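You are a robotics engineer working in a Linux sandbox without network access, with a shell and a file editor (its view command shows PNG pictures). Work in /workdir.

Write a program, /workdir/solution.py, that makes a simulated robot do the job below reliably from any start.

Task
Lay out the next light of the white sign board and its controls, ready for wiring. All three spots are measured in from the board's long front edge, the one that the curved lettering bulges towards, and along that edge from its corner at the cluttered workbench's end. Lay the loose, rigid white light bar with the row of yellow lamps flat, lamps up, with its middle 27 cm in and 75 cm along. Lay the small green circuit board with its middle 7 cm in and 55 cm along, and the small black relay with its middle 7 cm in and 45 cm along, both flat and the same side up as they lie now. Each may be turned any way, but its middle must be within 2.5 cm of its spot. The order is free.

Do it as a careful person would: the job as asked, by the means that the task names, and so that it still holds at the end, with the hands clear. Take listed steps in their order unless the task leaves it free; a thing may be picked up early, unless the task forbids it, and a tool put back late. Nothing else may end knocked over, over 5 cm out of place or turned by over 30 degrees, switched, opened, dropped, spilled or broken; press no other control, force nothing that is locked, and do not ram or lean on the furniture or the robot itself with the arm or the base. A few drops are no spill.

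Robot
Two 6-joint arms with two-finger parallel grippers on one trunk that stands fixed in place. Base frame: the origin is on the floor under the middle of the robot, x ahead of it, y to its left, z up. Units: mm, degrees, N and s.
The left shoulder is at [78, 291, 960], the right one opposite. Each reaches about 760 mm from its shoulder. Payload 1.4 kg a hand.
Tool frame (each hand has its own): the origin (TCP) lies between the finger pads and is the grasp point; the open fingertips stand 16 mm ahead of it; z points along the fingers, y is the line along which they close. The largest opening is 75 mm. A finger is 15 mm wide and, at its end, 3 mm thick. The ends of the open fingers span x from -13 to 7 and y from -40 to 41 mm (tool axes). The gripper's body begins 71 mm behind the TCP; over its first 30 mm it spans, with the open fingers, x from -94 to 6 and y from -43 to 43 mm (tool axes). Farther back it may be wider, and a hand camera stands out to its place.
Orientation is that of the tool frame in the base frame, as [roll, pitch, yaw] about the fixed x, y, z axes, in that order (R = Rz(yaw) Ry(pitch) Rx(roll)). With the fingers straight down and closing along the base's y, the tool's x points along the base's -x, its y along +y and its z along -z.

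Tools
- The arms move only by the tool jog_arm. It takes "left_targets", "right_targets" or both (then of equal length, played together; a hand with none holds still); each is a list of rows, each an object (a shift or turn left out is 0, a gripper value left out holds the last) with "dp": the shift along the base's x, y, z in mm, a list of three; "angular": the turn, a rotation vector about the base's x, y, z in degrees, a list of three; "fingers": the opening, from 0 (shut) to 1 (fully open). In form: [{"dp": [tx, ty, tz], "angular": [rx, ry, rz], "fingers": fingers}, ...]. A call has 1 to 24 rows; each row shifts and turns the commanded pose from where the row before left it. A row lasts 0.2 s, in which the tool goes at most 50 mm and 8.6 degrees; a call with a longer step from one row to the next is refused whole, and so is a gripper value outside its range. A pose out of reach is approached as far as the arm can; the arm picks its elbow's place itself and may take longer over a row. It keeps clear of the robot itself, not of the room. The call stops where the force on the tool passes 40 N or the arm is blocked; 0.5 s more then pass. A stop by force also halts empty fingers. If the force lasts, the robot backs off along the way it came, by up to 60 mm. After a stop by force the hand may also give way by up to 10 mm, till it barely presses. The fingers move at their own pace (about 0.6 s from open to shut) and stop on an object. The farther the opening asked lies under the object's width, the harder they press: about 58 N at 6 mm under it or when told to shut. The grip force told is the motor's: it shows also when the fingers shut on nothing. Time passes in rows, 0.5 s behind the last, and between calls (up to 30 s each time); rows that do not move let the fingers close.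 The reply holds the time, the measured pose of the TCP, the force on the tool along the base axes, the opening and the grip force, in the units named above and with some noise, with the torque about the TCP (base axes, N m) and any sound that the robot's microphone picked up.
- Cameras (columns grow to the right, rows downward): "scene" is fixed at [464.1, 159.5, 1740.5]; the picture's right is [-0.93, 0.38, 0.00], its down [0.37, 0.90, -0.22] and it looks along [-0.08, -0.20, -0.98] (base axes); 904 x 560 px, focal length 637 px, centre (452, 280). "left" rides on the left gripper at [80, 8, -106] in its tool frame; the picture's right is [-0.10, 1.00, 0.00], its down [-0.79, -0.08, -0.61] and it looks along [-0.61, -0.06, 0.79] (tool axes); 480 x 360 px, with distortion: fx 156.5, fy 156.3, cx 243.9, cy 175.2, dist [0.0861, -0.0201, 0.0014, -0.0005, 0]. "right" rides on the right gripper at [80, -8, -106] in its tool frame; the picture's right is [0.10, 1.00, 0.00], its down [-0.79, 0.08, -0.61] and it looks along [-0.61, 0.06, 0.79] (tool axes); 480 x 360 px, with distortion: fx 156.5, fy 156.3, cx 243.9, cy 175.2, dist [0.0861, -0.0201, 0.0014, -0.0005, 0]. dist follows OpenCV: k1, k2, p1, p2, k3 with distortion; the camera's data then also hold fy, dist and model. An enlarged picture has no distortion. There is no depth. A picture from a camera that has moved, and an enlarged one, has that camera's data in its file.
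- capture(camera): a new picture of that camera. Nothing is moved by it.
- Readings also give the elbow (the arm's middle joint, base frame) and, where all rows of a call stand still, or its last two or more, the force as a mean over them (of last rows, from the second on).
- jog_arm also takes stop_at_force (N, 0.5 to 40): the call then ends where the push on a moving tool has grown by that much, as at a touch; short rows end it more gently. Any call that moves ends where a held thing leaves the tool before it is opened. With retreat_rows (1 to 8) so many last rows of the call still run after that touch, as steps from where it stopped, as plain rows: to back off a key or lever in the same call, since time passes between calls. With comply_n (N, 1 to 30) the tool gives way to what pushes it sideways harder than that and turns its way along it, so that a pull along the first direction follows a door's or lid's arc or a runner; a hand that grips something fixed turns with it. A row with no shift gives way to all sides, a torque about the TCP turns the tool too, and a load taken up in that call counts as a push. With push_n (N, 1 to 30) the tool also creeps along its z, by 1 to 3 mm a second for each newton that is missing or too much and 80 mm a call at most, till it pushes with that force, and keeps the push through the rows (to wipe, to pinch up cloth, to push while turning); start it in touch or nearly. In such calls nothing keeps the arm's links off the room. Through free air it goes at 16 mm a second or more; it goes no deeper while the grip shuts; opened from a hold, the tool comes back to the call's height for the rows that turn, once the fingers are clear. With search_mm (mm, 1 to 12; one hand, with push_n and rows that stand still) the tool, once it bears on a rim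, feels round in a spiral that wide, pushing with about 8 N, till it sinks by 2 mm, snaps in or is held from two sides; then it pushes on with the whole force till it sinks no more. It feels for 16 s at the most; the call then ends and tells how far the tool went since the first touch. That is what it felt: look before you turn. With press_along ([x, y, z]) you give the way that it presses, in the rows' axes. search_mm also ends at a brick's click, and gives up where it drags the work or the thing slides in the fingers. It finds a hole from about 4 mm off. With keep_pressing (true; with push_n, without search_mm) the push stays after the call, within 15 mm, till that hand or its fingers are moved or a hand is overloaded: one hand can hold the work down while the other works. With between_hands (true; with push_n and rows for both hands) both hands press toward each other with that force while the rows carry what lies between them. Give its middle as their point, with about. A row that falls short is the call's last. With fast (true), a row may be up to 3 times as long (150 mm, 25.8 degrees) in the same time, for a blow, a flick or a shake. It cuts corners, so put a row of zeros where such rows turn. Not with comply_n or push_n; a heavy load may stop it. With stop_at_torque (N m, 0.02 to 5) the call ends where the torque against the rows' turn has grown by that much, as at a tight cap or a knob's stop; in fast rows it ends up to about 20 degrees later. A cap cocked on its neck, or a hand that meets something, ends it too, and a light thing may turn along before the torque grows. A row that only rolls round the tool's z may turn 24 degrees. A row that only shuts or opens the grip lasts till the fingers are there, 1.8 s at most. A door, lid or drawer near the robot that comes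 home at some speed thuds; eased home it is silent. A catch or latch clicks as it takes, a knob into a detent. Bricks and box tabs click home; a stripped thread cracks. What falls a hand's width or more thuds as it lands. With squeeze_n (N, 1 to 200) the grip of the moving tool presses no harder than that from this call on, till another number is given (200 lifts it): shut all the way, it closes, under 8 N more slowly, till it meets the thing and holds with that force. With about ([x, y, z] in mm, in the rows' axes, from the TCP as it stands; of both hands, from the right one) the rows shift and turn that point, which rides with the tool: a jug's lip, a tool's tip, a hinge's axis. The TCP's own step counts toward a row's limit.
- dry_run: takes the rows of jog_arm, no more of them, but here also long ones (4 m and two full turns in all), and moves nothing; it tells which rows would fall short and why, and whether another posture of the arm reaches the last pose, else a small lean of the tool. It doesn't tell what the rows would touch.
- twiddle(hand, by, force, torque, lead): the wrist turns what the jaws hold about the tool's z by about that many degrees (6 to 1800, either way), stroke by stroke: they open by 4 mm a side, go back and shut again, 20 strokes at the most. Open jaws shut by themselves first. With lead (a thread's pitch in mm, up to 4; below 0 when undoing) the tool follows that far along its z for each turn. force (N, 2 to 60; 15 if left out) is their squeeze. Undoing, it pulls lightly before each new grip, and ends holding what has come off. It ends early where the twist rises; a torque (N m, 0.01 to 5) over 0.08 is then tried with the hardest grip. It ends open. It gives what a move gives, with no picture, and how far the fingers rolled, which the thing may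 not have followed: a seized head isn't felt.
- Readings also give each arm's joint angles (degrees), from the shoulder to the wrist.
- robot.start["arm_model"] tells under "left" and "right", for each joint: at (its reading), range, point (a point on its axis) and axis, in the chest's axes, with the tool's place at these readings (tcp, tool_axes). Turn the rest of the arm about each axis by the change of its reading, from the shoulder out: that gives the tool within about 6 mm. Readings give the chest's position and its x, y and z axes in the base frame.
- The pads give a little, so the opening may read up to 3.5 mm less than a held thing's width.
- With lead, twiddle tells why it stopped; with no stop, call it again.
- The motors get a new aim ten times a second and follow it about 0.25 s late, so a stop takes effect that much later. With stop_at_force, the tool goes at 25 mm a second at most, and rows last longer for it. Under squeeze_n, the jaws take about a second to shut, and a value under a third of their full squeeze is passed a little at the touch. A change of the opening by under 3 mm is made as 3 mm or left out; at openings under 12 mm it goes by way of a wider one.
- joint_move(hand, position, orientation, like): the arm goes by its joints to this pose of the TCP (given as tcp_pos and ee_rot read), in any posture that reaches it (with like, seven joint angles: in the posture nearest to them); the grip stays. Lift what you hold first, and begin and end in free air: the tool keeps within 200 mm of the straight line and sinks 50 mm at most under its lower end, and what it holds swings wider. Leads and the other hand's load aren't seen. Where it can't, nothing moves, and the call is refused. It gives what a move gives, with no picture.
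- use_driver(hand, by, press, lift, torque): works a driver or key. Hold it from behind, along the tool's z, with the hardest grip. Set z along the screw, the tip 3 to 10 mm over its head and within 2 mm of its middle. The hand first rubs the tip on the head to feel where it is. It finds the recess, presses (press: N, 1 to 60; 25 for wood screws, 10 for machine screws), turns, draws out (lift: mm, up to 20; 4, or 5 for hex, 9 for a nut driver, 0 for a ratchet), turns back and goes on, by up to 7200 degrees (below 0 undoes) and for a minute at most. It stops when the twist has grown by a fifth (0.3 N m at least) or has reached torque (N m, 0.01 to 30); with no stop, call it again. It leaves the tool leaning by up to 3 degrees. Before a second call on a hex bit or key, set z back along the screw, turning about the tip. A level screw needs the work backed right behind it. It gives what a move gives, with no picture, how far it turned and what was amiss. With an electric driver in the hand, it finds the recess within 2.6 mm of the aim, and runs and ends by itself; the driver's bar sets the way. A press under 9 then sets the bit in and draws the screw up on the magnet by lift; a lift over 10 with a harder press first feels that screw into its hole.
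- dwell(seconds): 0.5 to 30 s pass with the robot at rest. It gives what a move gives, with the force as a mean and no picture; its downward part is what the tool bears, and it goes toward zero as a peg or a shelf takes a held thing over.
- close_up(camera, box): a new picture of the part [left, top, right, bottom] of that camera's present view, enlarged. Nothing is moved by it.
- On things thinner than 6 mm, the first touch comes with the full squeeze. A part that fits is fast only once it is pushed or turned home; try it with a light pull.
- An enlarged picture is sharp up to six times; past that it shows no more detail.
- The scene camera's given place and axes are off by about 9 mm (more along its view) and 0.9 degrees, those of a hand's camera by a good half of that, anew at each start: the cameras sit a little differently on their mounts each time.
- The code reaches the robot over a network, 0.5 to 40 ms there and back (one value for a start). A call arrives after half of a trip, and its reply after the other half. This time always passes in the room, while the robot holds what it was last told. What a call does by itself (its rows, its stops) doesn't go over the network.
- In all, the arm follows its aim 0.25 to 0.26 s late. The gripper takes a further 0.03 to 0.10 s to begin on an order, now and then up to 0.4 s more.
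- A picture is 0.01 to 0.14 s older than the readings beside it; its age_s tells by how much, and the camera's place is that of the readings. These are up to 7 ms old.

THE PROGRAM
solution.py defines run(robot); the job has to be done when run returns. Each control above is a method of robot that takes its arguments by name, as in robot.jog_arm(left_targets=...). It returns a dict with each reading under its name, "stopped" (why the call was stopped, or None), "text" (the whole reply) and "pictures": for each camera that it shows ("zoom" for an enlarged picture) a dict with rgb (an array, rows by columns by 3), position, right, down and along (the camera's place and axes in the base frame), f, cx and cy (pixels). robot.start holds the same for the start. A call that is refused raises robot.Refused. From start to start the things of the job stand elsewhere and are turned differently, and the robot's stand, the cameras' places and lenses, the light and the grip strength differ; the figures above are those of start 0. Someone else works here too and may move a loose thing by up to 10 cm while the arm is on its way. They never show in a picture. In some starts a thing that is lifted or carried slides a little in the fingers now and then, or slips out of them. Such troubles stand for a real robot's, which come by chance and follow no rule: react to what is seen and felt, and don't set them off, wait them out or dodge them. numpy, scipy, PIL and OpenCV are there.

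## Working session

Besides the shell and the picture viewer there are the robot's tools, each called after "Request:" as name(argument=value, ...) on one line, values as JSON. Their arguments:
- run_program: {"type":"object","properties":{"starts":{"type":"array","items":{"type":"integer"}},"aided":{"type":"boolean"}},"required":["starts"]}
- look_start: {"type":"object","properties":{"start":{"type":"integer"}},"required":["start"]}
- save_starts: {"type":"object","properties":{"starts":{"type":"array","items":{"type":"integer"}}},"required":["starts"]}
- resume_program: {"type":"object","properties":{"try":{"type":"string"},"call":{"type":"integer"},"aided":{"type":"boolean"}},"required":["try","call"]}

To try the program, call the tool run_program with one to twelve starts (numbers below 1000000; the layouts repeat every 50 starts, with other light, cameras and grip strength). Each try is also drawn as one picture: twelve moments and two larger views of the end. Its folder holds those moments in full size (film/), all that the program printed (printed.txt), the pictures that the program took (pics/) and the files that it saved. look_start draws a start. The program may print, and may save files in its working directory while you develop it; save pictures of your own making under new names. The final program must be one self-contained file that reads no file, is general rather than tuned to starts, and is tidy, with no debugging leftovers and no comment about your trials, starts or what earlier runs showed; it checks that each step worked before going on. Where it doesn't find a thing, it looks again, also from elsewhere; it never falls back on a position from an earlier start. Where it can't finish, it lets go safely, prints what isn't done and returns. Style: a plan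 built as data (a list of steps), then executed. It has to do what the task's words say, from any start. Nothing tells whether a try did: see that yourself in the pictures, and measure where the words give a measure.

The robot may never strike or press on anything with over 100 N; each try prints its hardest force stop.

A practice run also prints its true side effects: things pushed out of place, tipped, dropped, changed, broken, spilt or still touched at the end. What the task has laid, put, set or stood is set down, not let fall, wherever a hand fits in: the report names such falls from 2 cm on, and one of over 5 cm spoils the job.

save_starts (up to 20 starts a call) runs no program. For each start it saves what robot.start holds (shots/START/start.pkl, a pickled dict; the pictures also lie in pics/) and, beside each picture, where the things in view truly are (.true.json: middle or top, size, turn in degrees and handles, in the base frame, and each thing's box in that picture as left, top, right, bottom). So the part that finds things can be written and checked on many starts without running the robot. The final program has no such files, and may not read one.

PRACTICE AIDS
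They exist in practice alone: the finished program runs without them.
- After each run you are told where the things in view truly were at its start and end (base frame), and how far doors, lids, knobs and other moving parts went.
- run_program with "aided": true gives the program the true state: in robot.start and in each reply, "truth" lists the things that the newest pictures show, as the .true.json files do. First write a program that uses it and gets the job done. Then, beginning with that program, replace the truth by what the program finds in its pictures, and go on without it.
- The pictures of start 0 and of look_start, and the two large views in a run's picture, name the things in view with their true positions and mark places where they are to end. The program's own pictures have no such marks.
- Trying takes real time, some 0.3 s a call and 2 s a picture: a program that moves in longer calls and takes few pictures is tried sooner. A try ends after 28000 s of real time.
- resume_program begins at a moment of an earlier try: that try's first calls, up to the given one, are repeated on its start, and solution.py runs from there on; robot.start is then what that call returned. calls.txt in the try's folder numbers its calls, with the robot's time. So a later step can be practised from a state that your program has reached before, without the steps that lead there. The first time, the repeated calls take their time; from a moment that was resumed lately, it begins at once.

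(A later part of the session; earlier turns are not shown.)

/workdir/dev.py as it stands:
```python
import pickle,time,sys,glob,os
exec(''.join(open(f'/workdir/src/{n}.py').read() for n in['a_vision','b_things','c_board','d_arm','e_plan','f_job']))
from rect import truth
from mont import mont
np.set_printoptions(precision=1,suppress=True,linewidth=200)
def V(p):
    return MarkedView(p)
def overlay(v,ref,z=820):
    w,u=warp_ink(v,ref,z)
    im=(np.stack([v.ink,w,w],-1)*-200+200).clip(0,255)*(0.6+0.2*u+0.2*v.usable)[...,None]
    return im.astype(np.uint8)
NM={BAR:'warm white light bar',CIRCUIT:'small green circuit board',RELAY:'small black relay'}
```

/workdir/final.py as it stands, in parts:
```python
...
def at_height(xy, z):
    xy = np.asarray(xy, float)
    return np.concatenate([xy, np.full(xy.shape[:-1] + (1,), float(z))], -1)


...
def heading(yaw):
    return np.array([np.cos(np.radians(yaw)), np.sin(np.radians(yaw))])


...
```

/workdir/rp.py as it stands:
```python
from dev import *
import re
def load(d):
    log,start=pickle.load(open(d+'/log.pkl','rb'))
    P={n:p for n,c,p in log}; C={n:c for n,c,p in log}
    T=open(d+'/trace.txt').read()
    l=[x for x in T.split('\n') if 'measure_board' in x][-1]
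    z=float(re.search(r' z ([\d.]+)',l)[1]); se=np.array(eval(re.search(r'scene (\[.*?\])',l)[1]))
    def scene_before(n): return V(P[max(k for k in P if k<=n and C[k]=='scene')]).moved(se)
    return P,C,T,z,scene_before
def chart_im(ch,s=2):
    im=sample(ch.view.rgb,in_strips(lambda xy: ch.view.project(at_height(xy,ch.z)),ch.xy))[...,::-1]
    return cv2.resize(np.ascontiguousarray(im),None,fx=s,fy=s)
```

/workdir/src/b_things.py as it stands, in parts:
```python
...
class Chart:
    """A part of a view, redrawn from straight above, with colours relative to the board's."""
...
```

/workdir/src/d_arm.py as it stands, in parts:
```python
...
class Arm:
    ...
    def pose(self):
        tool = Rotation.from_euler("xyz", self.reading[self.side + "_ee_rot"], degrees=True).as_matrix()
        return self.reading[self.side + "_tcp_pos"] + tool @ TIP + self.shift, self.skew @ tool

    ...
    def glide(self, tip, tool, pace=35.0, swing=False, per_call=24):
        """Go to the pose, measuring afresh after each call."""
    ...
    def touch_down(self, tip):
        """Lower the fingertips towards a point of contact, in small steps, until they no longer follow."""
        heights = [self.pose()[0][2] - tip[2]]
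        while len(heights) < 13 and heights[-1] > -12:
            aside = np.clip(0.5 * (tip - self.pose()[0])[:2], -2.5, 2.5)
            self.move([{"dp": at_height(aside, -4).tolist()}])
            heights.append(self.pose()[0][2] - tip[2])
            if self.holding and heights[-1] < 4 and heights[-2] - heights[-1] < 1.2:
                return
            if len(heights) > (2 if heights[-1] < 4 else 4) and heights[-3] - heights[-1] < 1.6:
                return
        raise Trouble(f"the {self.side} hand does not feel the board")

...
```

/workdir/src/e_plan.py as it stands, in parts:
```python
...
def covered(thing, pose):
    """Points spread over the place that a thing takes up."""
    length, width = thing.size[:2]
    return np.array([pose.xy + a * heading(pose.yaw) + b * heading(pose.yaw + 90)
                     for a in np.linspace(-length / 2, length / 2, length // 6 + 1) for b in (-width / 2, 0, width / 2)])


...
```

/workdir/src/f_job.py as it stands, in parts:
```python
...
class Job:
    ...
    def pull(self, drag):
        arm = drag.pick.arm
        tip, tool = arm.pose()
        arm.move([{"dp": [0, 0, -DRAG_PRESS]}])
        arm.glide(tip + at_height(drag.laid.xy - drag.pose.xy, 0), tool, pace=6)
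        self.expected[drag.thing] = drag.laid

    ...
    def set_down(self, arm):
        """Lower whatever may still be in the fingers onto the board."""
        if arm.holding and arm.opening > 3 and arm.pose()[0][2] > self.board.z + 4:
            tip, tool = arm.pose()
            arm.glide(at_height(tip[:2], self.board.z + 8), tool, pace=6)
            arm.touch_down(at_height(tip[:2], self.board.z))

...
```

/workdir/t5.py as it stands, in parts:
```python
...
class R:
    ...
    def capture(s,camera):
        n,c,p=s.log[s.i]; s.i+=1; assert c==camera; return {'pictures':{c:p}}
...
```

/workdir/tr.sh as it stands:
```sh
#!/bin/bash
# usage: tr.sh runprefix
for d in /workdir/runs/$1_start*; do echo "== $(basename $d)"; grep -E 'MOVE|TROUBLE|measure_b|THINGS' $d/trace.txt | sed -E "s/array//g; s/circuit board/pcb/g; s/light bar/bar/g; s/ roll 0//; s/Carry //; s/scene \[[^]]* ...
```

```bash
cd /workdir && ./tr.sh 013 125 | grep -A12 -E 'start2[236]' | grep -v measure | head -40; awk '/^MOVE/{n++} n>=1' runs/013_start26/trace.txt | grep -B14 -A14 -m1 'not in the fingers' | cut -c1-165
```

```text
== 013_start22
MOVE relay cost 26 right@[ 565.2 -128. ] yaw 67 lean 22 -> [ 396.2 -262.2] 96  2.6s
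MOVE pcb cost 99 left@[621.1  10.1] yaw -4 lean 43 -> [ 396.7 -162.2] 36  2.0s
MOVE bar cost 68 left@[479.6  16. ] yaw -90 lean 43 -> [597.7  36.8] 109  1.2s
MOVE bar cost 75 right@[479.7 -53.7] yaw 90 lean 31 -> [597.7  36.8] 62  1.2s
== 013_start23
MOVE relay cost 21 right@[ 544.2 -164.4] yaw 85 lean 13 -> [ 347.4 -254.4] -81  1.6s
MOVE pcb cost 22 right@[375.  -72.9] yaw 39 lean 10 -> [ 347.  -154.4] 27  1.2s
MOVE pcb cost 10 right@[ 362.1 -107.1] yaw 31 lean 10 -> [ 347.  -154.4] 27  1.5s
MOVE bar cost 60 left@[474.  130.1] yaw -90 lean 28 -> [546.2  46.4] 107  1.0s
== 013_start24
MOVE relay cost 24 right@[ 571.3 -131. ] yaw -0 lean 22 -> [ 397.7 -156.3] 113  1.7s
MOVE pcb cost 32 left@[593.   71.9] yaw -32 lean 28 -> [398.  -56.3] -47  1.1s
MOVE bar cost 47 left@[373.9 182.6] yaw -90 lean 31 -> [598.5 143.2] 119  0.8s
== 013_start25
--
== 013_start26
MOVE Drag pcb cost 53 left@[697.   60.1] yaw -21 lean 50 roll 90 -> [612.2  92.1] 24  1.6s
MOVE pcb cost 49 left@[615.1  90. ] yaw 24 lean 40 -> [ 451.4 -108.7] -46  2.7s
   TROUBLE the pcb is not in the fingers
MOVE Drag relay cost 53 right@[692.6 -13.7] yaw 24 lean 53 roll 90 -> [597.5 -56.7] 98  2.7s
MOVE relay cost 40 right@[599.4 -48.3] yaw 7 lean 37 -> [ 451.7 -208.7] 103  2.9s
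MOVE pcb cost 64 left@[618.1  92. ] yaw -56 lean 37 -> [ 451.4 -108.7] 34  2.2s
MOVE pcb cost 49 right@[581.5  33.9] yaw 28 lean 40 -> [ 451.4 -108.7] -154  1.4s
MOVE bar cost 75 left@[411.8 219.4] yaw -90 lean 43 -> [650.6  92. ] 131  1.0s
   TROUBLE the left hand does not see the bar where it was
MOVE bar cost 67 left@[411.7 244.4] yaw -90 lean 40 -> [650.6  92. ] 116  0.9s
      . 60 left 2 [ 16.8  -5.8 -46. ] [601.4, 83.7, 877.3] [179.1, 40.8, -157.0] 40.2 [-10.5, 6.7, -0.5]
 60 hover left@[615.1  90. ] yaw 24 lean 40 roll 0 40 | err [-6.9  4.6 39.6] [0.2 0.2 0.1] op 40.2 0.2
      reg 102/108
 62 check_aim circuit board | h 40.0 op 40.2 0.1 shift [0.6 5.2 0.9] skew [-0.8  0.6  0.4]
      . 63 left 2 [  8.   -1.2 -20. ] [611.6, 80.9, 857.9] [179.7, 41.2, -156.5] 40.2 [-4.9, 2.7, 0.9]
      . 64 left 1 [-1.4  1.4 -1.5] [611.6, 81.1, 857.9] [179.7, 41.2, -156.5] 40.2 [0.6, -0.9, 0.6]
      . 65 left 1 [-1.4  1.2 -1.5] [607.3, 83.5, 847.7] [178.1, 40.5, -157.9] 40.2 [3.2, -3.0, 1.1]
      . 66 left 1 [ 2.  -0.7  6.7] [607.7, 83.2, 848.3] [178.5, 40.4, -157.7] 40.2 [0.5, -0.4, -1.9]
      . 67 left 1 [ 1.7 -0.5  6.2] [612.0, 80.9, 861.3] [179.8, 41.1, -156.7] 40.2 [-4.0, 1.6, -0.3]
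      . 68 left 3 [ -2.1   1.7 -15.3] [607.9, 83.1, 841.3] [178.9, 40.6, -157.2] 40.2 [8.2, -4.6, 0.9]
      . 69 left 1 [ 1.  -0.3 -4. ] [607.8, 83.5, 840.6] [178.9, 40.6, -157.2] 40.2 [1.0, -2.0, 0.0]
      . 70 left 1 [ 1.1 -0.5 -4. ] [610.2, 82.5, 841.7] [179.6, 41.0, -156.8] 40.2 [2.9, -1.3, 0.0]
 70 descend left@[615.1  90. ] yaw 24 lean 40 roll 0 | err [ 0.3 -0.3  3.7] [-0.2 -0.1 -0. ] op 40.2 0.1
      . 71 left 4 [0 0 0] [613.4, 82.5, 842.0] [180.0, 41.5, -156.5] 7.0 [-2.4, 0.5, 1.2]
   TROUBLE the circuit board is not in the fingers
 71 pinch circuit board | h 4.0 perr [ 3.4 -1.7  4. ] op 7.0 16.2
      ! 72 stopped in row 1 (left hand): the held thing left the tool; the commanded pose is now the measured one []
      . 72 left 1 [0. 0. 4.] [612.1, 82.0, 843.2] [179.7, 41.3, -156.8] 0.0 [5.0, -3.5, 0.1]
      . 73 left 3 [0 0 0] [612.1, 82.2, 842.9] [179.6, 41.3, -156.9] 19.9 [0.3, -0.5, 0.4]
      . 74 left 3 [ 0.  0. 30.] [611.2, 83.4, 866.6] [179.1, 41.0, -157.1] 19.9 [3.8, -2.1, -1.0]
      . 75 left 5 [-24.8   8.5  56.3] [587.8, 93.2, 923.0] [179.4, 41.1, -157.1] 19.9 [10.9, -5.8, 1.2]
      . 76 left 24 [-290.6  384.3   50.6] [296.4, 474.0, 977.0] [177.0, 16.6, -148.2] 19.9 [-0.5, -2.3, -2.5]
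      . 77 left 5 [-63.8  42.9   8.8] [232.4, 517.8, 988.1] [180.0, 11.6, -145.7] 19.9 [-2.6, -4.1, -2.8]
      . 78 right 1 [-5.8 -6.7 -2.6] [232.1, -526.0, 981.8] [-178.5, 10.0, 144.1] 49.9 [0.2, 1.3, 0.0]
79 THINGS [('relay', array([692.6, -13.7]), 98, 310.0), ('circuit board', array([619.9,  89.5]), -156, 260.1), ('light bar', array([411.8, 219.4]), 90, 270.7)]
MOVE Drag relay cost 53 right@[692.6 -13.7] yaw 24 lean 53 roll 90 -> [597.5 -56.7] 98  2.7s
      . 80 right 3 [0 0 0] [231.7, -526.2, 981.7] [-178.3, 9.9, 144.0] 74.9 [0.1, 0.6, 0.6]
      . 81 right 24 [293.5 175.7 -25.5] [517.8, -351.8, 955.3] [145.6, 16.4, 122.8] 74.9 [-7.7, 2.1, -1.4]
      . 82 right 17 [156.7 328.7 -18.1] [679.8, -23.7, 942.3] [128.1, 1.0, 113.2] 74.9 [-12.9, -5.1, -1.4]
```

View /workdir/runs/013_start26/film.png

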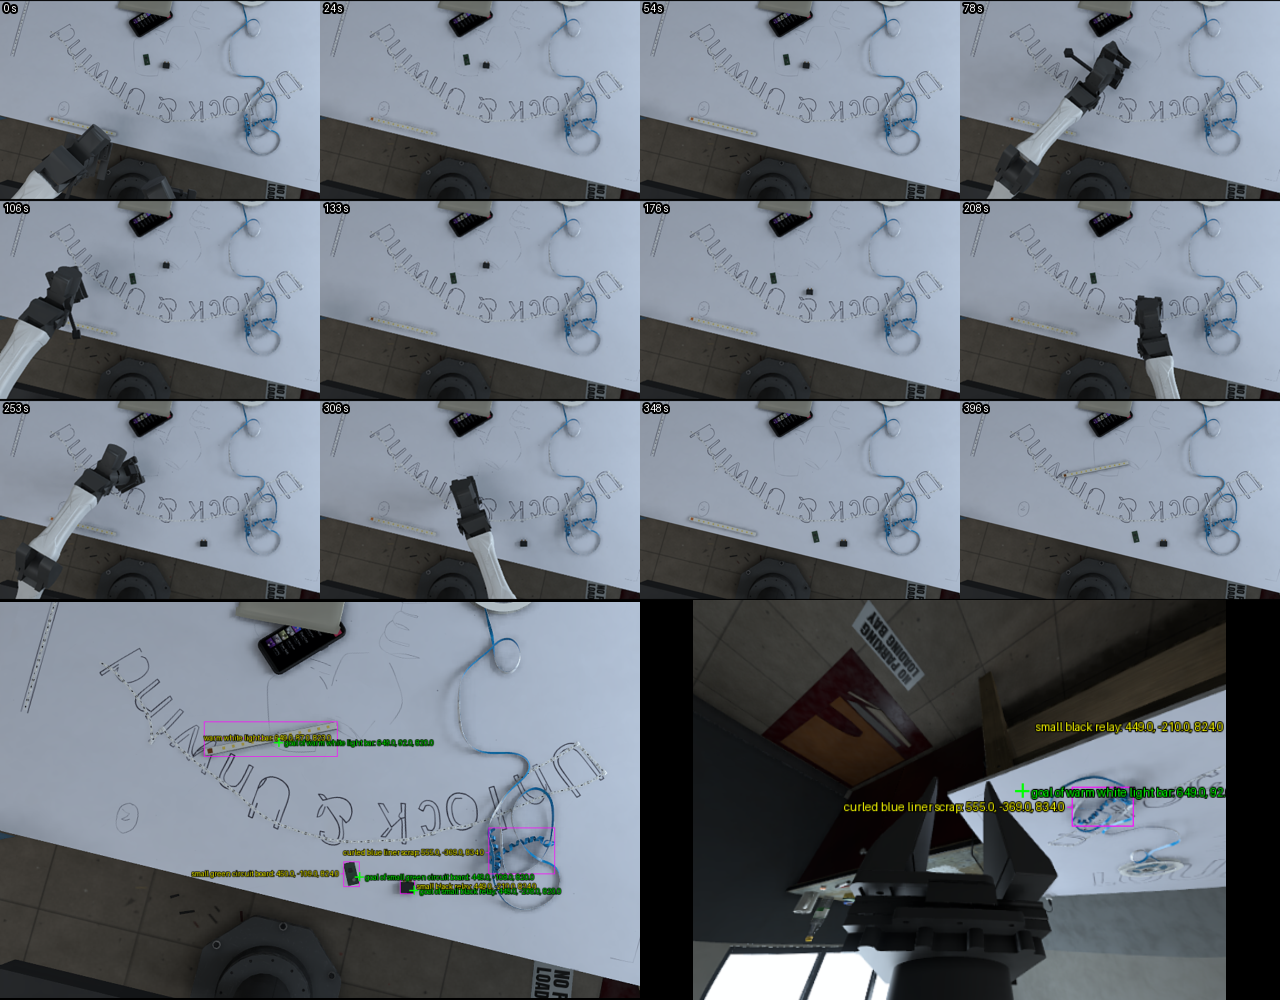

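```bash
cd /workdir && grep -B16 -A6 -m1 'left the tool' runs/013_start22/trace.txt | cut -c1-160; grep THINGS runs/013_start22/trace.txt | cut -c1-200;  grep -B7 -m1 'left the tool' runs/013_start23/trace.txt | cut -c1-160; grep -B5 'does not see' runs/013_start26/trace.txt | cut -c1-160
```

```text
      . 103 left 1 [ 3.9 -1.7  1.6] [477.6, 22.6, 875.8] [178.9, 43.5, 87.6] 33.2 [-5.2, 3.1, -2.2]
103 hover left@[479.6  16. ] yaw -90 lean 43 roll 0 40 | err [-1.  -4.  40.9] [ 0.2 -0.2 -0.4] op 33.2 0.1
      reg 63/71
105 check_aim light bar | h 40.7 op 33.2 0.0 shift [-2.2  0.2  6.1] skew [0.3 0.6 0.7]
      . 106 left 2 [  3.8  -1.6 -20.7] [484.5, 19.2, 860.4] [177.9, 44.0, 87.4] 33.2 [3.3, -0.6, 1.7]
      . 107 left 1 [-2.3  2.  -5.8] [482.1, 21.6, 852.4] [179.2, 43.5, 88.3] 33.2 [-3.2, 1.0, 1.6]
      . 108 left 2 [-0.4  0.1 -9.2] [482.4, 21.3, 844.5] [179.1, 43.6, 88.3] 33.2 [-0.9, 0.1, 1.6]
      . 109 left 1 [-0.4  0.2 -4. ] [481.5, 21.6, 841.0] [179.2, 43.6, 88.3] 33.2 [0.6, -0.1, 1.9]
      . 110 left 1 [ 0.1  0.1 -4. ] [481.8, 21.6, 837.5] [179.2, 43.5, 88.4] 33.2 [-0.6, 0.7, 2.6]
      . 111 left 1 [-0.1  0.1 -4. ] [481.4, 21.0, 837.2] [179.3, 43.8, 88.4] 33.2 [-4.2, 2.1, 2.8]
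      . 112 left 1 [ 0.2  0.4 -4. ] [481.5, 21.1, 837.1] [179.3, 43.9, 88.4] 33.2 [-2.0, 1.1, 4.9]
112 descend left@[479.6  16. ] yaw -90 lean 43 roll 0 | err [ 0.8 -0.2  2. ] [-0.1 -0.6 -0.1] op 33.2 0.9
      . 113 left 4 [0 0 0] [482.0, 20.2, 836.0] [179.6, 44.5, 89.0] 13.0 [-1.3, -0.3, 3.9]
113 pinch light bar | h 0.9 perr [1.8 0.3 0.9] op 13.0 17.1
      . 114 left 4 [-0.3  1.5 26.2] [475.9, 26.0, 840.1] [-178.3, 42.1, 89.9] 13.0 [1.8, -0.4, -2.7]
      . 115 left 2 [ 4.6 -3.4 17.7] [481.7, 25.3, 853.5] [179.8, 42.3, 88.8] 10.3 [3.8, -0.4, -2.8]
      ! 116 stopped in row 1 (left hand): the held thing left the tool; the commanded pose is now the measured one []
      . 116 left 1 [-0.  -2.9  6.9] [481.7, 24.6, 854.5] [179.6, 42.3, 88.6] 0.0 [-0.4, 0.7, -3.7]
   TROUBLE the left arm stopped in row 1 (left hand): the held thing left the tool; the commanded pose is now the measured one
116 lift light bar | h 19.2 op 0.0 16.0
      . 117 left 3 [0 0 0] [482.1, 25.1, 854.0] [179.7, 42.3, 88.7] 19.9 [0.3, -0.5, -0.4]
      . 118 left 3 [ 0.  0. 30.] [480.0, 25.9, 875.1] [-179.2, 41.9, 89.4] 19.9 [0.4, -0.2, -2.7]
      . 119 left 5 [-20.8  14.5  58.9] [460.8, 37.7, 936.8] [179.6, 42.2, 88.8] 19.9 [6.5, -2.7, -0.6]
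25 THINGS [('relay', array([ 566.4, -125.3]), 157, 218.4), ('circuit board', array([624. ,   9.9]), 87, 285.1), ('light bar', array([479.6,  16. ]), 90, 119.9)]
59 THINGS [('relay', array([ 394.8, -254. ]), 97, 8.3), ('circuit board', array([624.1,   9.9]), 86, 285.2), ('light bar', array([479.6,  16. ]), 90, 119.9)]
96 THINGS [('relay', array([ 394.8, -254. ]), 98, 8.3), ('circuit board', array([ 398.2, -164.4]), 36, 2.7), ('light bar', array([479.6,  16. ]), 90, 119.9)]
123 THINGS [('relay', array([ 394.8, -254. ]), 99, 8.3), ('circuit board', array([ 398.3, -164.3]), 36, 2.7), ('light bar', array([479.3,  21.3]), 90, 119.4)]
158 THINGS [('relay', array([ 394.8, -253.9]), 97, 8.4), ('circuit board', array([ 398.2, -164.4]), 36, 2.7), ('light bar', array([598.6,  35.9]), 61, 1.3)]
      . 72 right 1 [-0.1 -0.2 -4. ] [377.1, -74.7, 837.2] [178.6, 10.0, -145.2] 39.2 [0.7, 0.5, 6.4]
 72 descend right@[375.  -72.9] yaw 39 lean 10 roll 0 | err [0.4 0.2 1.6] [-0.2 -0.3 -0.1] op 39.2 0.0
      . 73 right 4 [0 0 0] [377.8, -74.8, 837.2] [178.7, 10.3, -145.2] 19.1 [0.0, 0.5, 5.2]
 73 pinch circuit board | h 1.6 perr [ 1.  -0.3  1.6] op 19.1 16.6
      . 74 right 4 [-0.8 -0.3 25.4] [372.4, -78.2, 845.4] [178.4, 8.0, -145.2] 19.1 [-0.1, -0.3, -2.0]
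      . 75 right 1 [ 3.7  2.5 13.8] [375.8, -75.0, 857.0] [178.2, 9.2, -145.0] 19.1 [3.3, 1.8, -2.5]
 75 lift circuit board | h 21.5 op 19.1 16.3
      ! 76 stopped in row 6 (right hand): the held thing left the tool; the commanded pose is now the measured one []
      reg 17/17
224 check_aim light bar | h 84.4 op 34.3 0.1 shift [1.1 6.4 7.7] skew [0.  1.5 0.5]
      . 225 left 2 [ 23.   -5.4 -44.5] [404.6, 219.4, 872.5] [178.1, 42.7, 88.4] 34.3 [-0.8, 0.8, 0.2]
225 hover left@[411.8 219.4] yaw -90 lean 43 roll 0 40 | err [-0.7 -5.7 41.4] [-0.1  0.3  0. ] op 34.3 0.0
      reg 22/24
   TROUBLE the left hand does not see the light bar where it was
```

```bash
cd /workdir && python3 - <<'E'
def sub(f,a,b):
    s=open('src/'+f).read(); assert s.count(a)==1,(f,a,s.count(a)); open('src/'+f,'w').write(s.replace(a,b))
sub('d_arm.py','(2 if heights[-1] < 4 else 4)','(2 if heights[-1] < 2.5 else 4)')
sub('f_job.py','''        if arm.holding and arm.opening > 3 and arm.pose()[0][2] > self.board.z + 4:
            tip, tool = arm.pose()
            arm.glide(at_height(tip[:2], self.board.z + 8), tool, pace=6)
''','''        tip, tool = arm.pose()
        if arm.holding and arm.opening > 3 and tip[2] > self.board.z + 6:
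            arm.glide(at_height(tip[:2], self.board.z + 6), tool, pace=6)
''')
sub('e_plan.py','''    return np.array([pose.xy + a * heading(pose.yaw) + b * heading(pose.yaw + 90)
                     for a in np.linspace(-length / 2, length / 2, length // 6 + 1) for b in (-width / 2, 0, width / 2)])
''','''    return np.array([pose.xy + a * length * heading(pose.yaw) + b * width * heading(pose.yaw + 90)
                     for a in np.linspace(-0.5, 0.5, length // 6 + 1) for b in (-0.5, 0, 0.5)])
''')
E
./build.sh && awk 'length>120{print FILENAME": "FNR": "length}' final.py
```

```text
(no output)
```

Request:
run_program(starts=[28,29,30,31,32,33,34,35])

```text
start 28: the program ran to its end; ended at 199 s after 142 calls; force stops 0; side effects: none; picture: runs/014_start28/film.png
truly, at the start (base frame, mm): small green circuit board middle [623.0, -12.0, 824.0], turned -58.0 degrees; sign board top [790.0, -50.0, 820.0], turned -90.0 degrees; small black relay middle [642.0, -97.0, 824.0], turned 48.0 degrees; warm white light bar middle [509.0, 208.0, 823.0], turned -90.0 degrees; curled blue liner scrap middle [555.0, -369.0, 834.0], its own corners [[588.0, -442.0, 837.0], [585.0, -339.0, 829.0], [589.0, -337.0, 827.0], [588.0, -437.0, 837.0]], 66% lying open
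truly, at the end (base frame, mm): small green circuit board middle [447.0, -114.0, 824.0], turned -47.0 degrees; sign board top [790.0, -50.0, 820.0], turned -90.0 degrees; small black relay middle [450.0, -209.0, 824.0], turned 13.0 degrees; warm white light bar middle [651.0, 86.0, 823.0], turned -65.0 degrees; curled blue liner scrap middle [555.0, -369.0, 834.0], its own corners [[588.0, -442.0, 837.0], [585.0, -339.0, 829.0], [589.0, -337.0, 827.0], [588.0, -437.0, 837.0]], 66% lying open
truly, parts that move: black smartphone side button slides from 0 (shut) to 1 (open) mm: -0 at the start, -0 to -0 on the way, -0 at the end
Done: the relay lies 5 mm from its spot.
Done: the circuit board lies 2 mm from its spot.
Done: the light bar lies 4 mm from its spot.

start 29: the program ran to its end; ended at 188 s after 134 calls; force stops 0; side effects: none; picture: runs/014_start29/film.png
truly, at the start (base frame, mm): small green circuit board middle [550.0, -77.0, 824.0], turned 18.0 degrees; sign board top [740.0, -100.0, 820.0], turned -90.0 degrees; small black relay middle [501.0, -189.0, 824.0], turned 3.0 degrees; warm white light bar middle [405.0, 104.0, 823.0], turned -90.0 degrees; curled blue liner scrap middle [505.0, -419.0, 834.0], its own corners [[538.0, -492.0, 837.0], [535.0, -389.0, 829.0], [539.0, -387.0, 827.0], [538.0, -487.0, 837.0]], 66% lying open; self-adhesive light strip middle [633.0, -390.0, 829.0], its own corners [[602.0, -395.0, 821.0], [981.0, -255.0, 823.0], [981.0, -255.0, 829.0], [600.0, -400.0, 821.0]], 98% lying open; blue backing liner middle [635.0, -390.0, 829.0], its own corners [[562.0, -379.0, 826.0], [980.0, -254.0, 823.0], [980.0, -254.0, 829.0], [561.0, -383.0, 822.0]], 99% lying open
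truly, at the end (base frame, mm): small green circuit board middle [397.0, -162.0, 824.0], turned 21.0 degrees; sign board top [740.0, -100.0, 820.0], turned -90.0 degrees; small black relay middle [399.0, -261.0, 824.0], turned 5.0 degrees; warm white light bar middle [596.0, 39.0, 823.0], turned -57.0 degrees; curled blue liner scrap middle [505.0, -419.0, 834.0], its own corners [[538.0, -492.0, 837.0], [535.0, -389.0, 829.0], [539.0, -387.0, 827.0], [538.0, -487.0, 837.0]], 66% lying open; self-adhesive light strip middle [633.0, -390.0, 829.0], its own corners [[602.0, -395.0, 821.0], [981.0, -255.0, 823.0], [981.0, -255.0, 829.0], [600.0, -400.0, 821.0]], 98% lying open; blue backing liner middle [635.0, -390.0, 829.0], its own corners [[562.0, -379.0, 826.0], [980.0, -254.0, 823.0], [980.0, -254.0, 829.0], [561.0, -383.0, 822.0]], 99% lying open
Done: the relay lies 2 mm from its spot.
Done: the circuit board lies 0 mm from its spot.
Done: the light bar lies 2 mm from its spot.

start 30: the program ran to its end; ended at 192 s after 134 calls; force stops 0; side effects: none; picture: runs/014_start30/film.png
truly, at the start (base frame, mm): small green circuit board middle [526.0, -19.0, 824.0], turned -141.0 degrees; sign board top [790.0, 0.0, 820.0], turned -90.0 degrees; small black relay middle [571.0, -126.0, 824.0], turned 126.0 degrees; warm white light bar middle [560.0, 238.0, 824.0], turned -90.0 degrees; curled blue liner scrap middle [555.0, -319.0, 834.0], its own corners [[588.0, -392.0, 837.0], [585.0, -289.0, 829.0], [589.0, -287.0, 827.0], [588.0, -387.0, 837.0]], 66% lying open
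truly, at the end (base frame, mm): small green circuit board middle [447.0, -63.0, 824.0], turned -148.0 degrees; sign board top [790.0, 0.0, 820.0], turned -90.0 degrees; small black relay middle [446.0, -162.0, 824.0], turned 110.0 degrees; warm white light bar middle [648.0, 134.0, 824.0], turned -45.0 degrees; curled blue liner scrap middle [555.0, -319.0, 834.0], its own corners [[588.0, -392.0, 837.0], [585.0, -289.0, 829.0], [589.0, -287.0, 827.0], [588.0, -387.0, 837.0]], 66% lying open
Done: the relay lies 2 mm from its spot.
Done: the circuit board lies 1 mm from its spot.
Done: the light bar lies 2 mm from its spot.

start 31: the program ran to its end; ended at 238 s after 159 calls; force stops 0; side effects: none; picture: runs/014_start31/film.png
truly, at the start (base frame, mm): small green circuit board middle [524.0, 114.0, 824.0], turned 34.0 degrees; sign board top [690.0, 0.0, 820.0], turned -90.0 degrees; small black relay middle [620.0, -121.0, 824.0], turned -22.0 degrees; warm white light bar middle [437.0, 251.0, 824.0], turned -90.0 degrees; curled blue liner scrap middle [455.0, -319.0, 834.0], its own corners [[488.0, -392.0, 837.0], [485.0, -289.0, 829.0], [489.0, -287.0, 827.0], [488.0, -387.0, 837.0]], 66% lying open; self-adhesive light strip middle [583.0, -290.0, 829.0], its own corners [[552.0, -295.0, 821.0], [931.0, -155.0, 823.0], [931.0, -155.0, 829.0], [550.0, -300.0, 821.0]], 98% lying open; blue backing liner middle [585.0, -290.0, 829.0], its own corners [[512.0, -279.0, 826.0], [930.0, -154.0, 823.0], [930.0, -154.0, 829.0], [511.0, -283.0, 822.0]], 99% lying open
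truly, at the end (base frame, mm): small green circuit board middle [349.0, -61.0, 824.0], turned -52.0 degrees; sign board top [690.0, 0.0, 820.0], turned -90.0 degrees; small black relay middle [349.0, -159.0, 824.0], turned 27.0 degrees; warm white light bar middle [433.0, 249.0, 824.0], turned -88.0 degrees; curled blue liner scrap middle [455.0, -319.0, 834.0], its own corners [[488.0, -392.0, 837.0], [485.0, -289.0, 829.0], [489.0, -287.0, 827.0], [488.0, -387.0, 837.0]], 66% lying open; self-adhesive light strip middle [583.0, -290.0, 829.0], its own corners [[552.0, -295.0, 821.0], [931.0, -155.0, 823.0], [931.0, -155.0, 829.0], [550.0, -300.0, 821.0]], 98% lying open; blue backing liner middle [585.0, -290.0, 829.0], its own corners [[512.0, -279.0, 826.0], [930.0, -154.0, 823.0], [930.0, -154.0, 829.0], [511.0, -283.0, 822.0]], 99% lying open
truly, parts that move: black smartphone side button slides from 0 (shut) to 1 (open) mm: -0 at the start, -0 to -0 on the way, -0 at the end
Breaking off: the left arm stopped in row 4 (left hand): the held thing left the tool; the commanded pose is now the measured one
Done: the relay lies 2 mm from its spot.
Done: the circuit board lies 2 mm from its spot.
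Not done: the light bar is not found.

start 32: the program ran to its end; ended at 198 s after 138 calls; force stops 0; side effects: none; picture: runs/014_start32/film.png
truly, at the start (base frame, mm): small green circuit board middle [440.0, 84.0, 824.0], turned 24.0 degrees; small black relay middle [637.0, -124.0, 824.0], turned 14.0 degrees; warm white light bar middle [391.0, 206.0, 823.0], turned -90.0 degrees; curled blue liner scrap middle [505.0, -369.0, 834.0], its own corners [[538.0, -442.0, 837.0], [535.0, -339.0, 829.0], [539.0, -337.0, 827.0], [538.0, -437.0, 837.0]], 66% lying open
truly, at the end (base frame, mm): small green circuit board middle [398.0, -110.0, 824.0], turned 31.0 degrees; sign board top [740.0, -50.0, 820.0], turned -90.0 degrees; small black relay middle [402.0, -206.0, 824.0], turned 14.0 degrees; warm white light bar middle [595.0, 92.0, 823.0], turned -66.0 degrees; curled blue liner scrap middle [505.0, -369.0, 834.0], its own corners [[538.0, -442.0, 837.0], [535.0, -339.0, 829.0], [539.0, -337.0, 827.0], [538.0, -437.0, 837.0]], 66% lying open
Done: the relay lies 6 mm from its spot.
Done: the circuit board lies 1 mm from its spot.
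Done: the light bar lies 4 mm from its spot.

start 33: the program ran to its end; ended at 192 s after 139 calls; force stops 0; side effects: none; picture: runs/014_start33/film.png
truly, at the start (base frame, mm): small green circuit board middle [510.0, -43.0, 824.0], turned 36.0 degrees; sign board top [690.0, 0.0, 820.0], turned -90.0 degrees; small black relay middle [623.0, -130.0, 824.0], turned -131.0 degrees; warm white light bar middle [374.0, 248.0, 823.0], turned -90.0 degrees; curled blue liner scrap middle [455.0, -319.0, 834.0], its own corners [[488.0, -392.0, 837.0], [485.0, -289.0, 829.0], [489.0, -287.0, 827.0], [488.0, -387.0, 837.0]], 66% lying open; self-adhesive light strip middle [583.0, -290.0, 829.0], its own corners [[552.0, -295.0, 821.0], [931.0, -155.0, 823.0], [931.0, -155.0, 829.0], [550.0, -300.0, 821.0]], 98% lying open; blue backing liner middle [585.0, -290.0, 829.0], its own corners [[512.0, -279.0, 826.0], [930.0, -154.0, 823.0], [930.0, -154.0, 829.0], [511.0, -283.0, 822.0]], 99% lying open
truly, at the end (base frame, mm): small green circuit board middle [348.0, -60.0, 824.0], turned 40.0 degrees; sign board top [690.0, 0.0, 820.0], turned -90.0 degrees; small black relay middle [352.0, -160.0, 824.0], turned -154.0 degrees; warm white light bar middle [548.0, 140.0, 823.0], turned -64.0 degrees; curled blue liner scrap middle [455.0, -319.0, 834.0], its own corners [[488.0, -392.0, 837.0], [485.0, -289.0, 829.0], [489.0, -287.0, 827.0], [488.0, -387.0, 837.0]], 66% lying open
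Done: the relay lies 5 mm from its spot.
Done: the circuit board lies 1 mm from its spot.
Done: the light bar lies 0 mm from its spot.

start 34: the program ran to its end; ended at 187 s after 131 calls; force stops 0; side effects: none; picture: runs/014_start34/film.png
truly, at the start (base frame, mm): small green circuit board middle [541.0, 127.0, 824.0], turned -61.0 degrees; sign board top [690.0, 0.0, 820.0], turned -90.0 degrees; small black relay middle [474.0, -83.0, 824.0], turned -24.0 degrees; warm white light bar middle [446.0, 134.0, 824.0], turned -90.0 degrees; curled blue liner scrap middle [455.0, -319.0, 834.0], its own corners [[488.0, -392.0, 837.0], [485.0, -289.0, 829.0], [489.0, -287.0, 827.0], [488.0, -387.0, 837.0]], 66% lying open; self-adhesive light strip middle [583.0, -290.0, 829.0], its own corners [[552.0, -295.0, 821.0], [931.0, -155.0, 823.0], [931.0, -155.0, 829.0], [550.0, -300.0, 821.0]], 98% lying open; blue backing liner middle [585.0, -290.0, 829.0], its own corners [[512.0, -279.0, 826.0], [930.0, -154.0, 823.0], [930.0, -154.0, 829.0], [511.0, -283.0, 822.0]], 99% lying open
truly, at the end (base frame, mm): small green circuit board middle [347.0, -60.0, 824.0], turned -51.0 degrees; small black relay middle [349.0, -161.0, 824.0], turned 25.0 degrees; warm white light bar middle [552.0, 143.0, 823.0], turned -62.0 degrees; curled blue liner scrap middle [455.0, -319.0, 834.0], its own corners [[488.0, -392.0, 837.0], [485.0, -289.0, 829.0], [489.0, -287.0, 827.0], [488.0, -387.0, 837.0]], 66% lying open
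truly, parts that move: black smartphone side button slides from 0 (shut) to 1 (open) mm: -0 at the start, -0 to -0 on the way, -0 at the end
Done: the relay lies 1 mm from its spot.
Done: the circuit board lies 1 mm from its spot.
Done: the light bar lies 4 mm from its spot.

start 35: the program ran to its end; ended at 189 s after 131 calls; force stops 0; side effects: none; picture: runs/014_start35/film.png
truly, at the start (base frame, mm): small green circuit board middle [535.0, -9.0, 824.0], turned 59.0 degrees; sign board top [690.0, -50.0, 820.0], turned -90.0 degrees; small black relay middle [554.0, -176.0, 824.0], turned 113.0 degrees; warm white light bar middle [400.0, 267.0, 823.0], turned -90.0 degrees; curled blue liner scrap middle [455.0, -369.0, 834.0], its own corners [[488.0, -442.0, 837.0], [485.0, -339.0, 829.0], [489.0, -337.0, 827.0], [488.0, -437.0, 837.0]], 66% lying open; self-adhesive light strip middle [583.0, -340.0, 829.0], its own corners [[552.0, -345.0, 821.0], [931.0, -205.0, 823.0], [931.0, -205.0, 829.0], [550.0, -350.0, 821.0]], 98% lying open; blue backing liner middle [585.0, -340.0, 829.0], its own corners [[512.0, -329.0, 826.0], [930.0, -204.0, 823.0], [930.0, -204.0, 829.0], [511.0, -333.0, 822.0]], 99% lying open
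truly, at the end (base frame, mm): small green circuit board middle [352.0, -111.0, 824.0], turned 32.0 degrees; sign board top [690.0, -50.0, 820.0], turned -90.0 degrees; small black relay middle [347.0, -213.0, 824.0], turned 107.0 degrees; warm white light bar middle [546.0, 88.0, 823.0], turned -69.0 degrees; curled blue liner scrap middle [455.0, -369.0, 834.0], its own corners [[488.0, -442.0, 837.0], [485.0, -339.0, 829.0], [489.0, -337.0, 827.0], [488.0, -437.0, 837.0]], 66% lying open; self-adhesive light strip middle [583.0, -340.0, 829.0], its own corners [[552.0, -345.0, 821.0], [931.0, -205.0, 823.0], [931.0, -205.0, 829.0], [550.0, -350.0, 821.0]], 98% lying open; blue backing liner middle [585.0, -340.0, 829.0], its own corners [[512.0, -329.0, 826.0], [930.0, -204.0, 823.0], [930.0, -204.0, 829.0], [511.0, -333.0, 822.0]], 99% lying open
truly, parts that move: black smartphone side button slides from 0 (shut) to 1 (open) mm: -0 at the start, -0 to -0 on the way, -0 at the end
Done: the relay lies 0 mm from its spot.
Done: the circuit board lies 5 mm from its spot.
Done: the light bar lies 1 mm from its spot.
```

```bash
cd /workdir && awk '/^MOVE/{n++} n>=3' runs/014_start31/trace.txt | head -48 | cut -c1-165; python3 - <<'E'
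import cv2,numpy as np,glob
from rp import *
P,C,T,z,sb=load('runs/014_start31'); ks=[k for k in P if C[k]=='scene']; print(ks)
ims=[chart_im(Chart(sb(k),z,(380,100),(500,400),0.5),2) for k in ks[-2:]]
cv2.imwrite('my/a.png',np.vstack(ims))
E
```

```text
MOVE Carry light bar cost 41 left@[434.4 276. ] yaw -90 lean 10 roll 0 -> [544.3 139.5] 117  0.5s
      . 100 left 3 [0 0 0] [234.8, 509.9, 986.7] [-177.6, 10.9, -147.1] 34.3 [0.6, 1.3, -0.6]
      . 101 left 18 [ 176.8 -248.3  -68.9] [409.4, 262.3, 920.5] [178.1, 11.4, 87.3] 34.3 [-5.6, 1.9, -2.0]
101 hover left@[434.4 276. ] yaw -90 lean 10 roll 0 80 | err [ -2.3 -29.8  82.7] [-0.5  0.   0.6] op 34.3 0.0
      reg 99/106
103 check_aim light bar | h 84.9 op 34.3 0.0 shift [-7.8  5.1  1.2] skew [-0.8  2.6  2.8]
      . 104 left 2 [ 26.4   4.7 -45.1] [436.8, 264.1, 876.7] [177.3, 9.8, 85.9] 34.3 [-1.2, 1.3, 0.5]
104 hover left@[434.4 276. ] yaw -90 lean 10 roll 0 40 | err [ 2.7 -4.3 41.2] [ 0.1 -0.7 -0.5] op 34.3 0.1
      reg 98/115
106 check_aim light bar | h 40.9 op 34.3 0.0 shift [-7.4  3.9  0.8] skew [-0.9  2.4  2.7]
      . 107 left 2 [  4.   4. -21.] [443.7, 267.1, 859.2] [176.7, 9.1, 86.1] 34.3 [-0.9, -0.5, 2.3]
      . 108 left 1 [-2.3  0.5 -4.3] [440.2, 267.3, 852.2] [178.1, 9.0, 86.5] 34.3 [-2.7, -0.6, 0.6]
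      . 109 left 2 [ 0.6  0.5 -8.4] [443.0, 267.7, 846.1] [177.4, 8.9, 86.4] 34.3 [1.0, 0.0, 1.9]
      . 110 left 1 [-1.1  0.  -4. ] [441.3, 267.8, 842.2] [177.3, 8.8, 86.4] 34.3 [-0.9, -0.1, 1.2]
      . 111 left 1 [-0.3 -0.  -4. ] [442.1, 267.5, 838.3] [177.2, 8.8, 86.4] 34.3 [-0.1, -1.3, 0.8]
      . 112 left 1 [-0.7  0.1 -4. ] [442.2, 267.6, 838.1] [177.2, 8.8, 86.4] 34.6 [5.1, 0.3, 5.6]
      . 113 left 1 [-0.7  0.1 -4. ] [442.1, 267.5, 837.9] [177.0, 8.8, 86.5] 34.6 [3.5, -1.2, 7.8]
113 descend left@[434.4 276. ] yaw -90 lean 10 roll 0 | err [0.2 1.4 2.1] [0.6 0.2 0. ] op 34.6 0.1
      . 114 left 4 [0 0 0] [437.8, 267.5, 837.9] [177.3, 8.8, 86.9] 13.3 [-0.1, -1.0, 3.8]
114 pinch light bar | h 2.1 perr [ 0.2 -3.   2.1] op 13.3 15.0
      . 115 left 4 [ 3.   0.3 24.9] [438.5, 269.5, 848.1] [178.2, 8.6, 86.5] 13.3 [2.1, -0.1, -0.8]
      . 116 left 1 [ 1.9 -1.4 11.8] [437.4, 270.3, 853.5] [178.8, 8.8, 86.7] 13.0 [-2.1, 0.5, -3.7]
      . 117 left 1 [ 2.8 -2.   7.5] [441.8, 268.5, 861.8] [177.7, 8.8, 86.5] 13.0 [-0.4, 0.0, -2.0]
117 lift light bar | h 26.0 op 13.0 19.9
      ! 118 stopped in row 4 (left hand): the held thing left the tool; the commanded pose is now the measured one []
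      . 118 left 6 [ 53.6 -51.5   0.6] [473.6, 243.5, 871.6] [175.9, 9.6, 93.1] 0.0 [1.3, 0.5, 0.3]
   TROUBLE the left arm stopped in row 4 (left hand): the held thing left the tool; the commanded pose is now the measured one
118 transport light bar | h 35.7 op 0.0 38.0
      . 119 left 3 [0 0 0] [473.6, 243.8, 871.6] [175.9, 9.6, 93.2] 20.0 [0.4, 0.3, -1.1]
      . 120 left 3 [ 0.  0. 30.] [470.8, 244.1, 894.6] [176.8, 9.4, 93.3] 20.0 [-0.3, 0.6, -2.4]
      . 121 left 5 [-24.5   2.9  57. ] [447.4, 247.0, 951.6] [176.3, 9.5, 93.1] 20.0 [-1.7, 2.0, -3.3]
      . 122 left 17 [-207.2  271.    34.1] [244.7, 517.6, 990.6] [179.7, 12.8, -148.4] 20.0 [0.0, -0.7, -1.5]
      . 123 right 1 [-2.8 -1.6 -4.1] [243.1, -522.8, 986.4] [-177.7, 10.2, 148.6] 48.1 [0.5, 2.7, -0.3]
      . 125 left 11 [ 150.7 -265.    -4.9] [389.5, 253.1, 986.7] [178.6, 12.6, 170.5] 20.0 [1.1, -0.1, 0.8]
      reg 91/97
      . 128 left 2 [-10.1  45.6  -1.4] [383.5, 296.1, 983.6] [178.5, 11.8, 177.1] 20.0 [3.6, -0.9, 1.2]
      reg 87/93
      . 131 left 7 [   0.4 -173.7    1.9] [381.2, 124.2, 989.2] [177.6, 12.3, 148.5] 20.0 [-4.9, 2.9, -3.5]
      reg 110/115
      . 134 left 13 [214.8 169.5  -3.1] [598.1, 293.5, 988.6] [178.7, 31.6, 176.4] 20.0 [-14.1, -0.7, -5.4]
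      reg 94/101
      . 137 left 13 [-214.   167.3    0.2] [382.6, 458.3, 987.4] [179.8, 13.2, -155.1] 20.0 [-1.4, -1.7, -0.6]
      reg 73/79
      . 140 left 19 [ 207.  -335.9   -1.8] [589.3, 125.7, 988.1] [176.7, 36.0, 157.8] 20.0 [-8.7, 2.7, -4.2]
      reg 74/85
      . 143 left 10 [  7.4 333.4   2.3] [596.8, 456.6, 987.7] [178.7, 37.5, -166.0] 20.0 [-10.7, -3.1, -4.9]
      reg 64/74
      . 146 left 19 [-360.6   69.1    2.5] [236.5, 524.8, 987.0] [179.0, 12.9, -146.6] 20.0 [-2.6, -5.7, -4.4]
[24, 25, 62, 99, 124]
```

View /workdir/my/a.png

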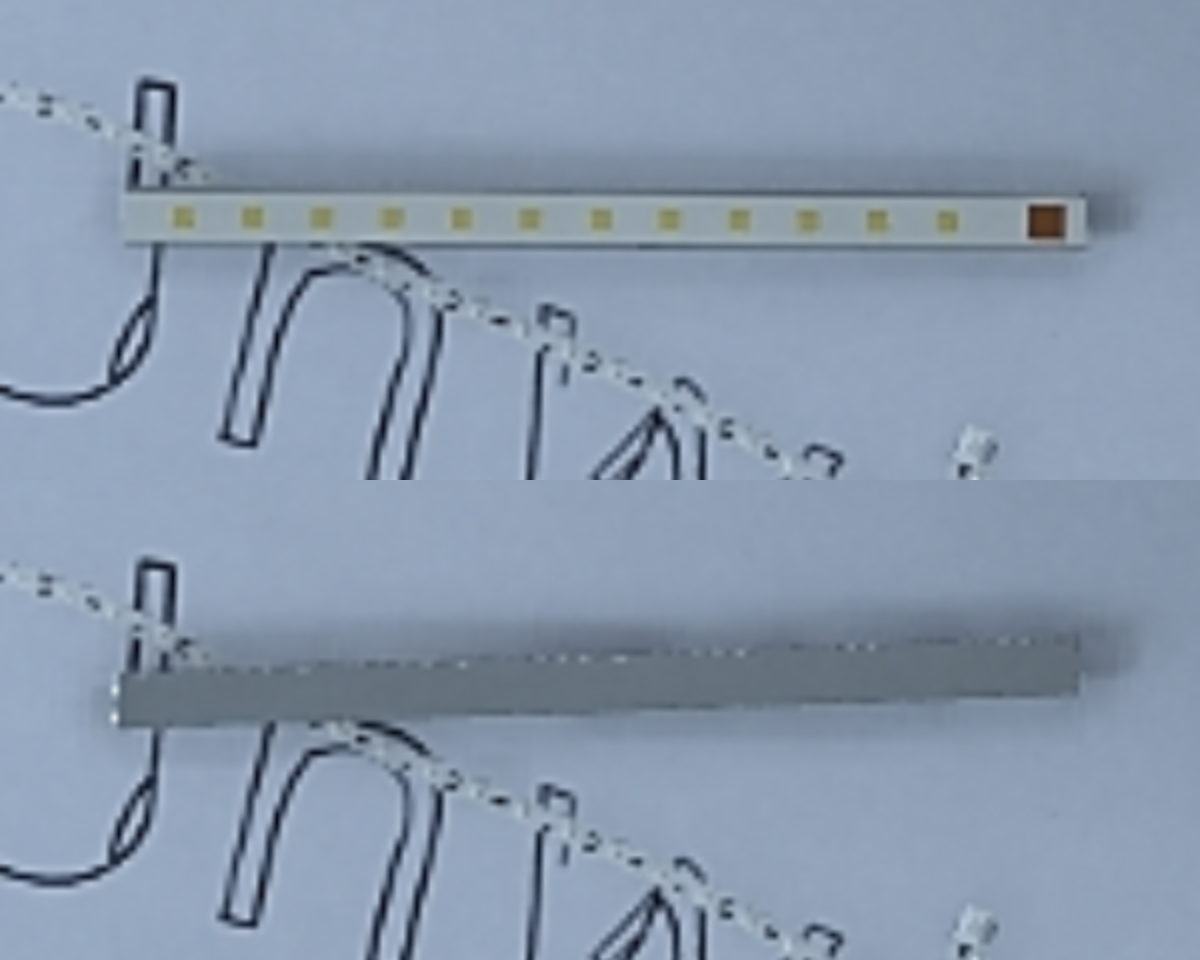

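```bash
cd /workdir && sed -n 113,119p runs/014_start31/calls.txt | cut -c1-330; cat > solution.py <<'E'
import pickle, numpy as np
def run(robot):
    L=[]
    def cap(t):
        p=robot.capture(camera='left')['pictures']['left']; L.append((t,p['rgb']))
    def jog(rows,**k):
        r=robot.jog_arm(left_targets=rows,**k); print(r['time'],r['left_tcp_pos'],r['left_opening'],r['left_grip_force'],r['stopped']); return r
    cap('pinched')
    jog([{'dp':[0.75,0,6.2]}]*4); jog([{'dp':[1.9,-1.4,11.8]}]); jog([{'dp':[2.8,-2,7.5]}]); cap('lifted')
    for i in range(2):
        r=robot.dwell(seconds=2); print(r['time'],r['left_opening'],r['left_grip_force']); cap('dwell')
    for i in range(4):
        jog([{'dp':[9,-8.6,0],'angular':[0,0,1.5]}]*3); cap('moved')
    pickle.dump(L,open('p.pkl','wb'))
E
```

```text
113 163.9 s jog_arm
114 166.5 s jog_arm
115 167.8 s jog_arm
116 168.5 s jog_arm
117 169.3 s jog_arm
118 170.9 s jog_arm
119 172.2 s jog_arm
```

Request:
resume_program(try="014_start31", call=114)

```text
start 31: the program ran to its end; ended at 179 s after 17 calls; force stops 0; side effects: none; picture: runs/015_start31/film.png
truly, at the start (base frame, mm): small green circuit board middle [524.0, 114.0, 824.0], turned 34.0 degrees; sign board top [690.0, 0.0, 820.0], turned -90.0 degrees; small black relay middle [620.0, -121.0, 824.0], turned -22.0 degrees; warm white light bar middle [437.0, 251.0, 824.0], turned -90.0 degrees; curled blue liner scrap middle [455.0, -319.0, 834.0], its own corners [[488.0, -392.0, 837.0], [485.0, -289.0, 829.0], [489.0, -287.0, 827.0], [488.0, -387.0, 837.0]], 66% lying open; self-adhesive light strip middle [583.0, -290.0, 829.0], its own corners [[552.0, -295.0, 821.0], [931.0, -155.0, 823.0], [931.0, -155.0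, 829.0], [550.0, -300.0, 821.0]], 98% lying open; blue backing liner middle [585.0, -290.0, 829.0], its own corners [[512.0, -279.0, 826.0], [930.0, -154.0, 823.0], [930.0, -154.0, 829.0], [511.0, -283.0, 822.0]], 99% lying open
truly, at the end (base frame, mm): small green circuit board middle [349.0, -61.0, 824.0], turned -52.0 degrees; sign board top [690.0, 0.0, 820.0], turned -90.0 degrees; small black relay middle [349.0, -159.0, 824.0], turned 27.0 degrees; warm white light bar middle [439.0, 254.0, 824.0], turned -90.0 degrees; black smartphone middle [743.0, 127.0, 825.0], turned -134.0 degrees; curled blue liner scrap middle [455.0, -319.0, 834.0], its own corners [[488.0, -392.0, 837.0], [485.0, -289.0, 829.0], [489.0, -287.0, 827.0], [488.0, -387.0, 837.0]], 66% lying open; silver foil pouch middle [865.0, 162.0, 825.0]; self-adhesive light strip middle [583.0, -290.0, 829.0], its own corners [[552.0, -295.0, 821.0], [931.0, -155.0, 823.0], [931.0, -155.0, 829.0], [550.0, -300.0, 821.0]], 98% lying open; blue backing liner middle [585.0, -290.0, 829.0], its own corners [[512.0, -279.0, 826.0], [930.0, -154.0, 823.0], [930.0, -154.0, 829.0], [511.0, -283.0, 822.0]], 99% lying open
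167.8 [438.9, 269.2, 847.3] 13.0 20.3 None
168.6 [438.2, 269.1, 854.2] 13.0 19.7 None
169.3 [442.7, 267.2, 862.9] 13.0 19.8 None
171.8 13.0 19.5
174.4 0.0 26.9
175.4 [443.1, 266.5, 865.2] 0.0 26.7 stopped in row 1 (left hand): the held thing left the tool; the commanded pose is now the measured one
176.7 [469.7, 239.9, 866.6] 0.0 26.5 None
177.9 [496.3, 215.4, 868.8] 0.0 26.8 None
179.0 [525.4, 189.9, 869.7] 0.0 26.8 None
```

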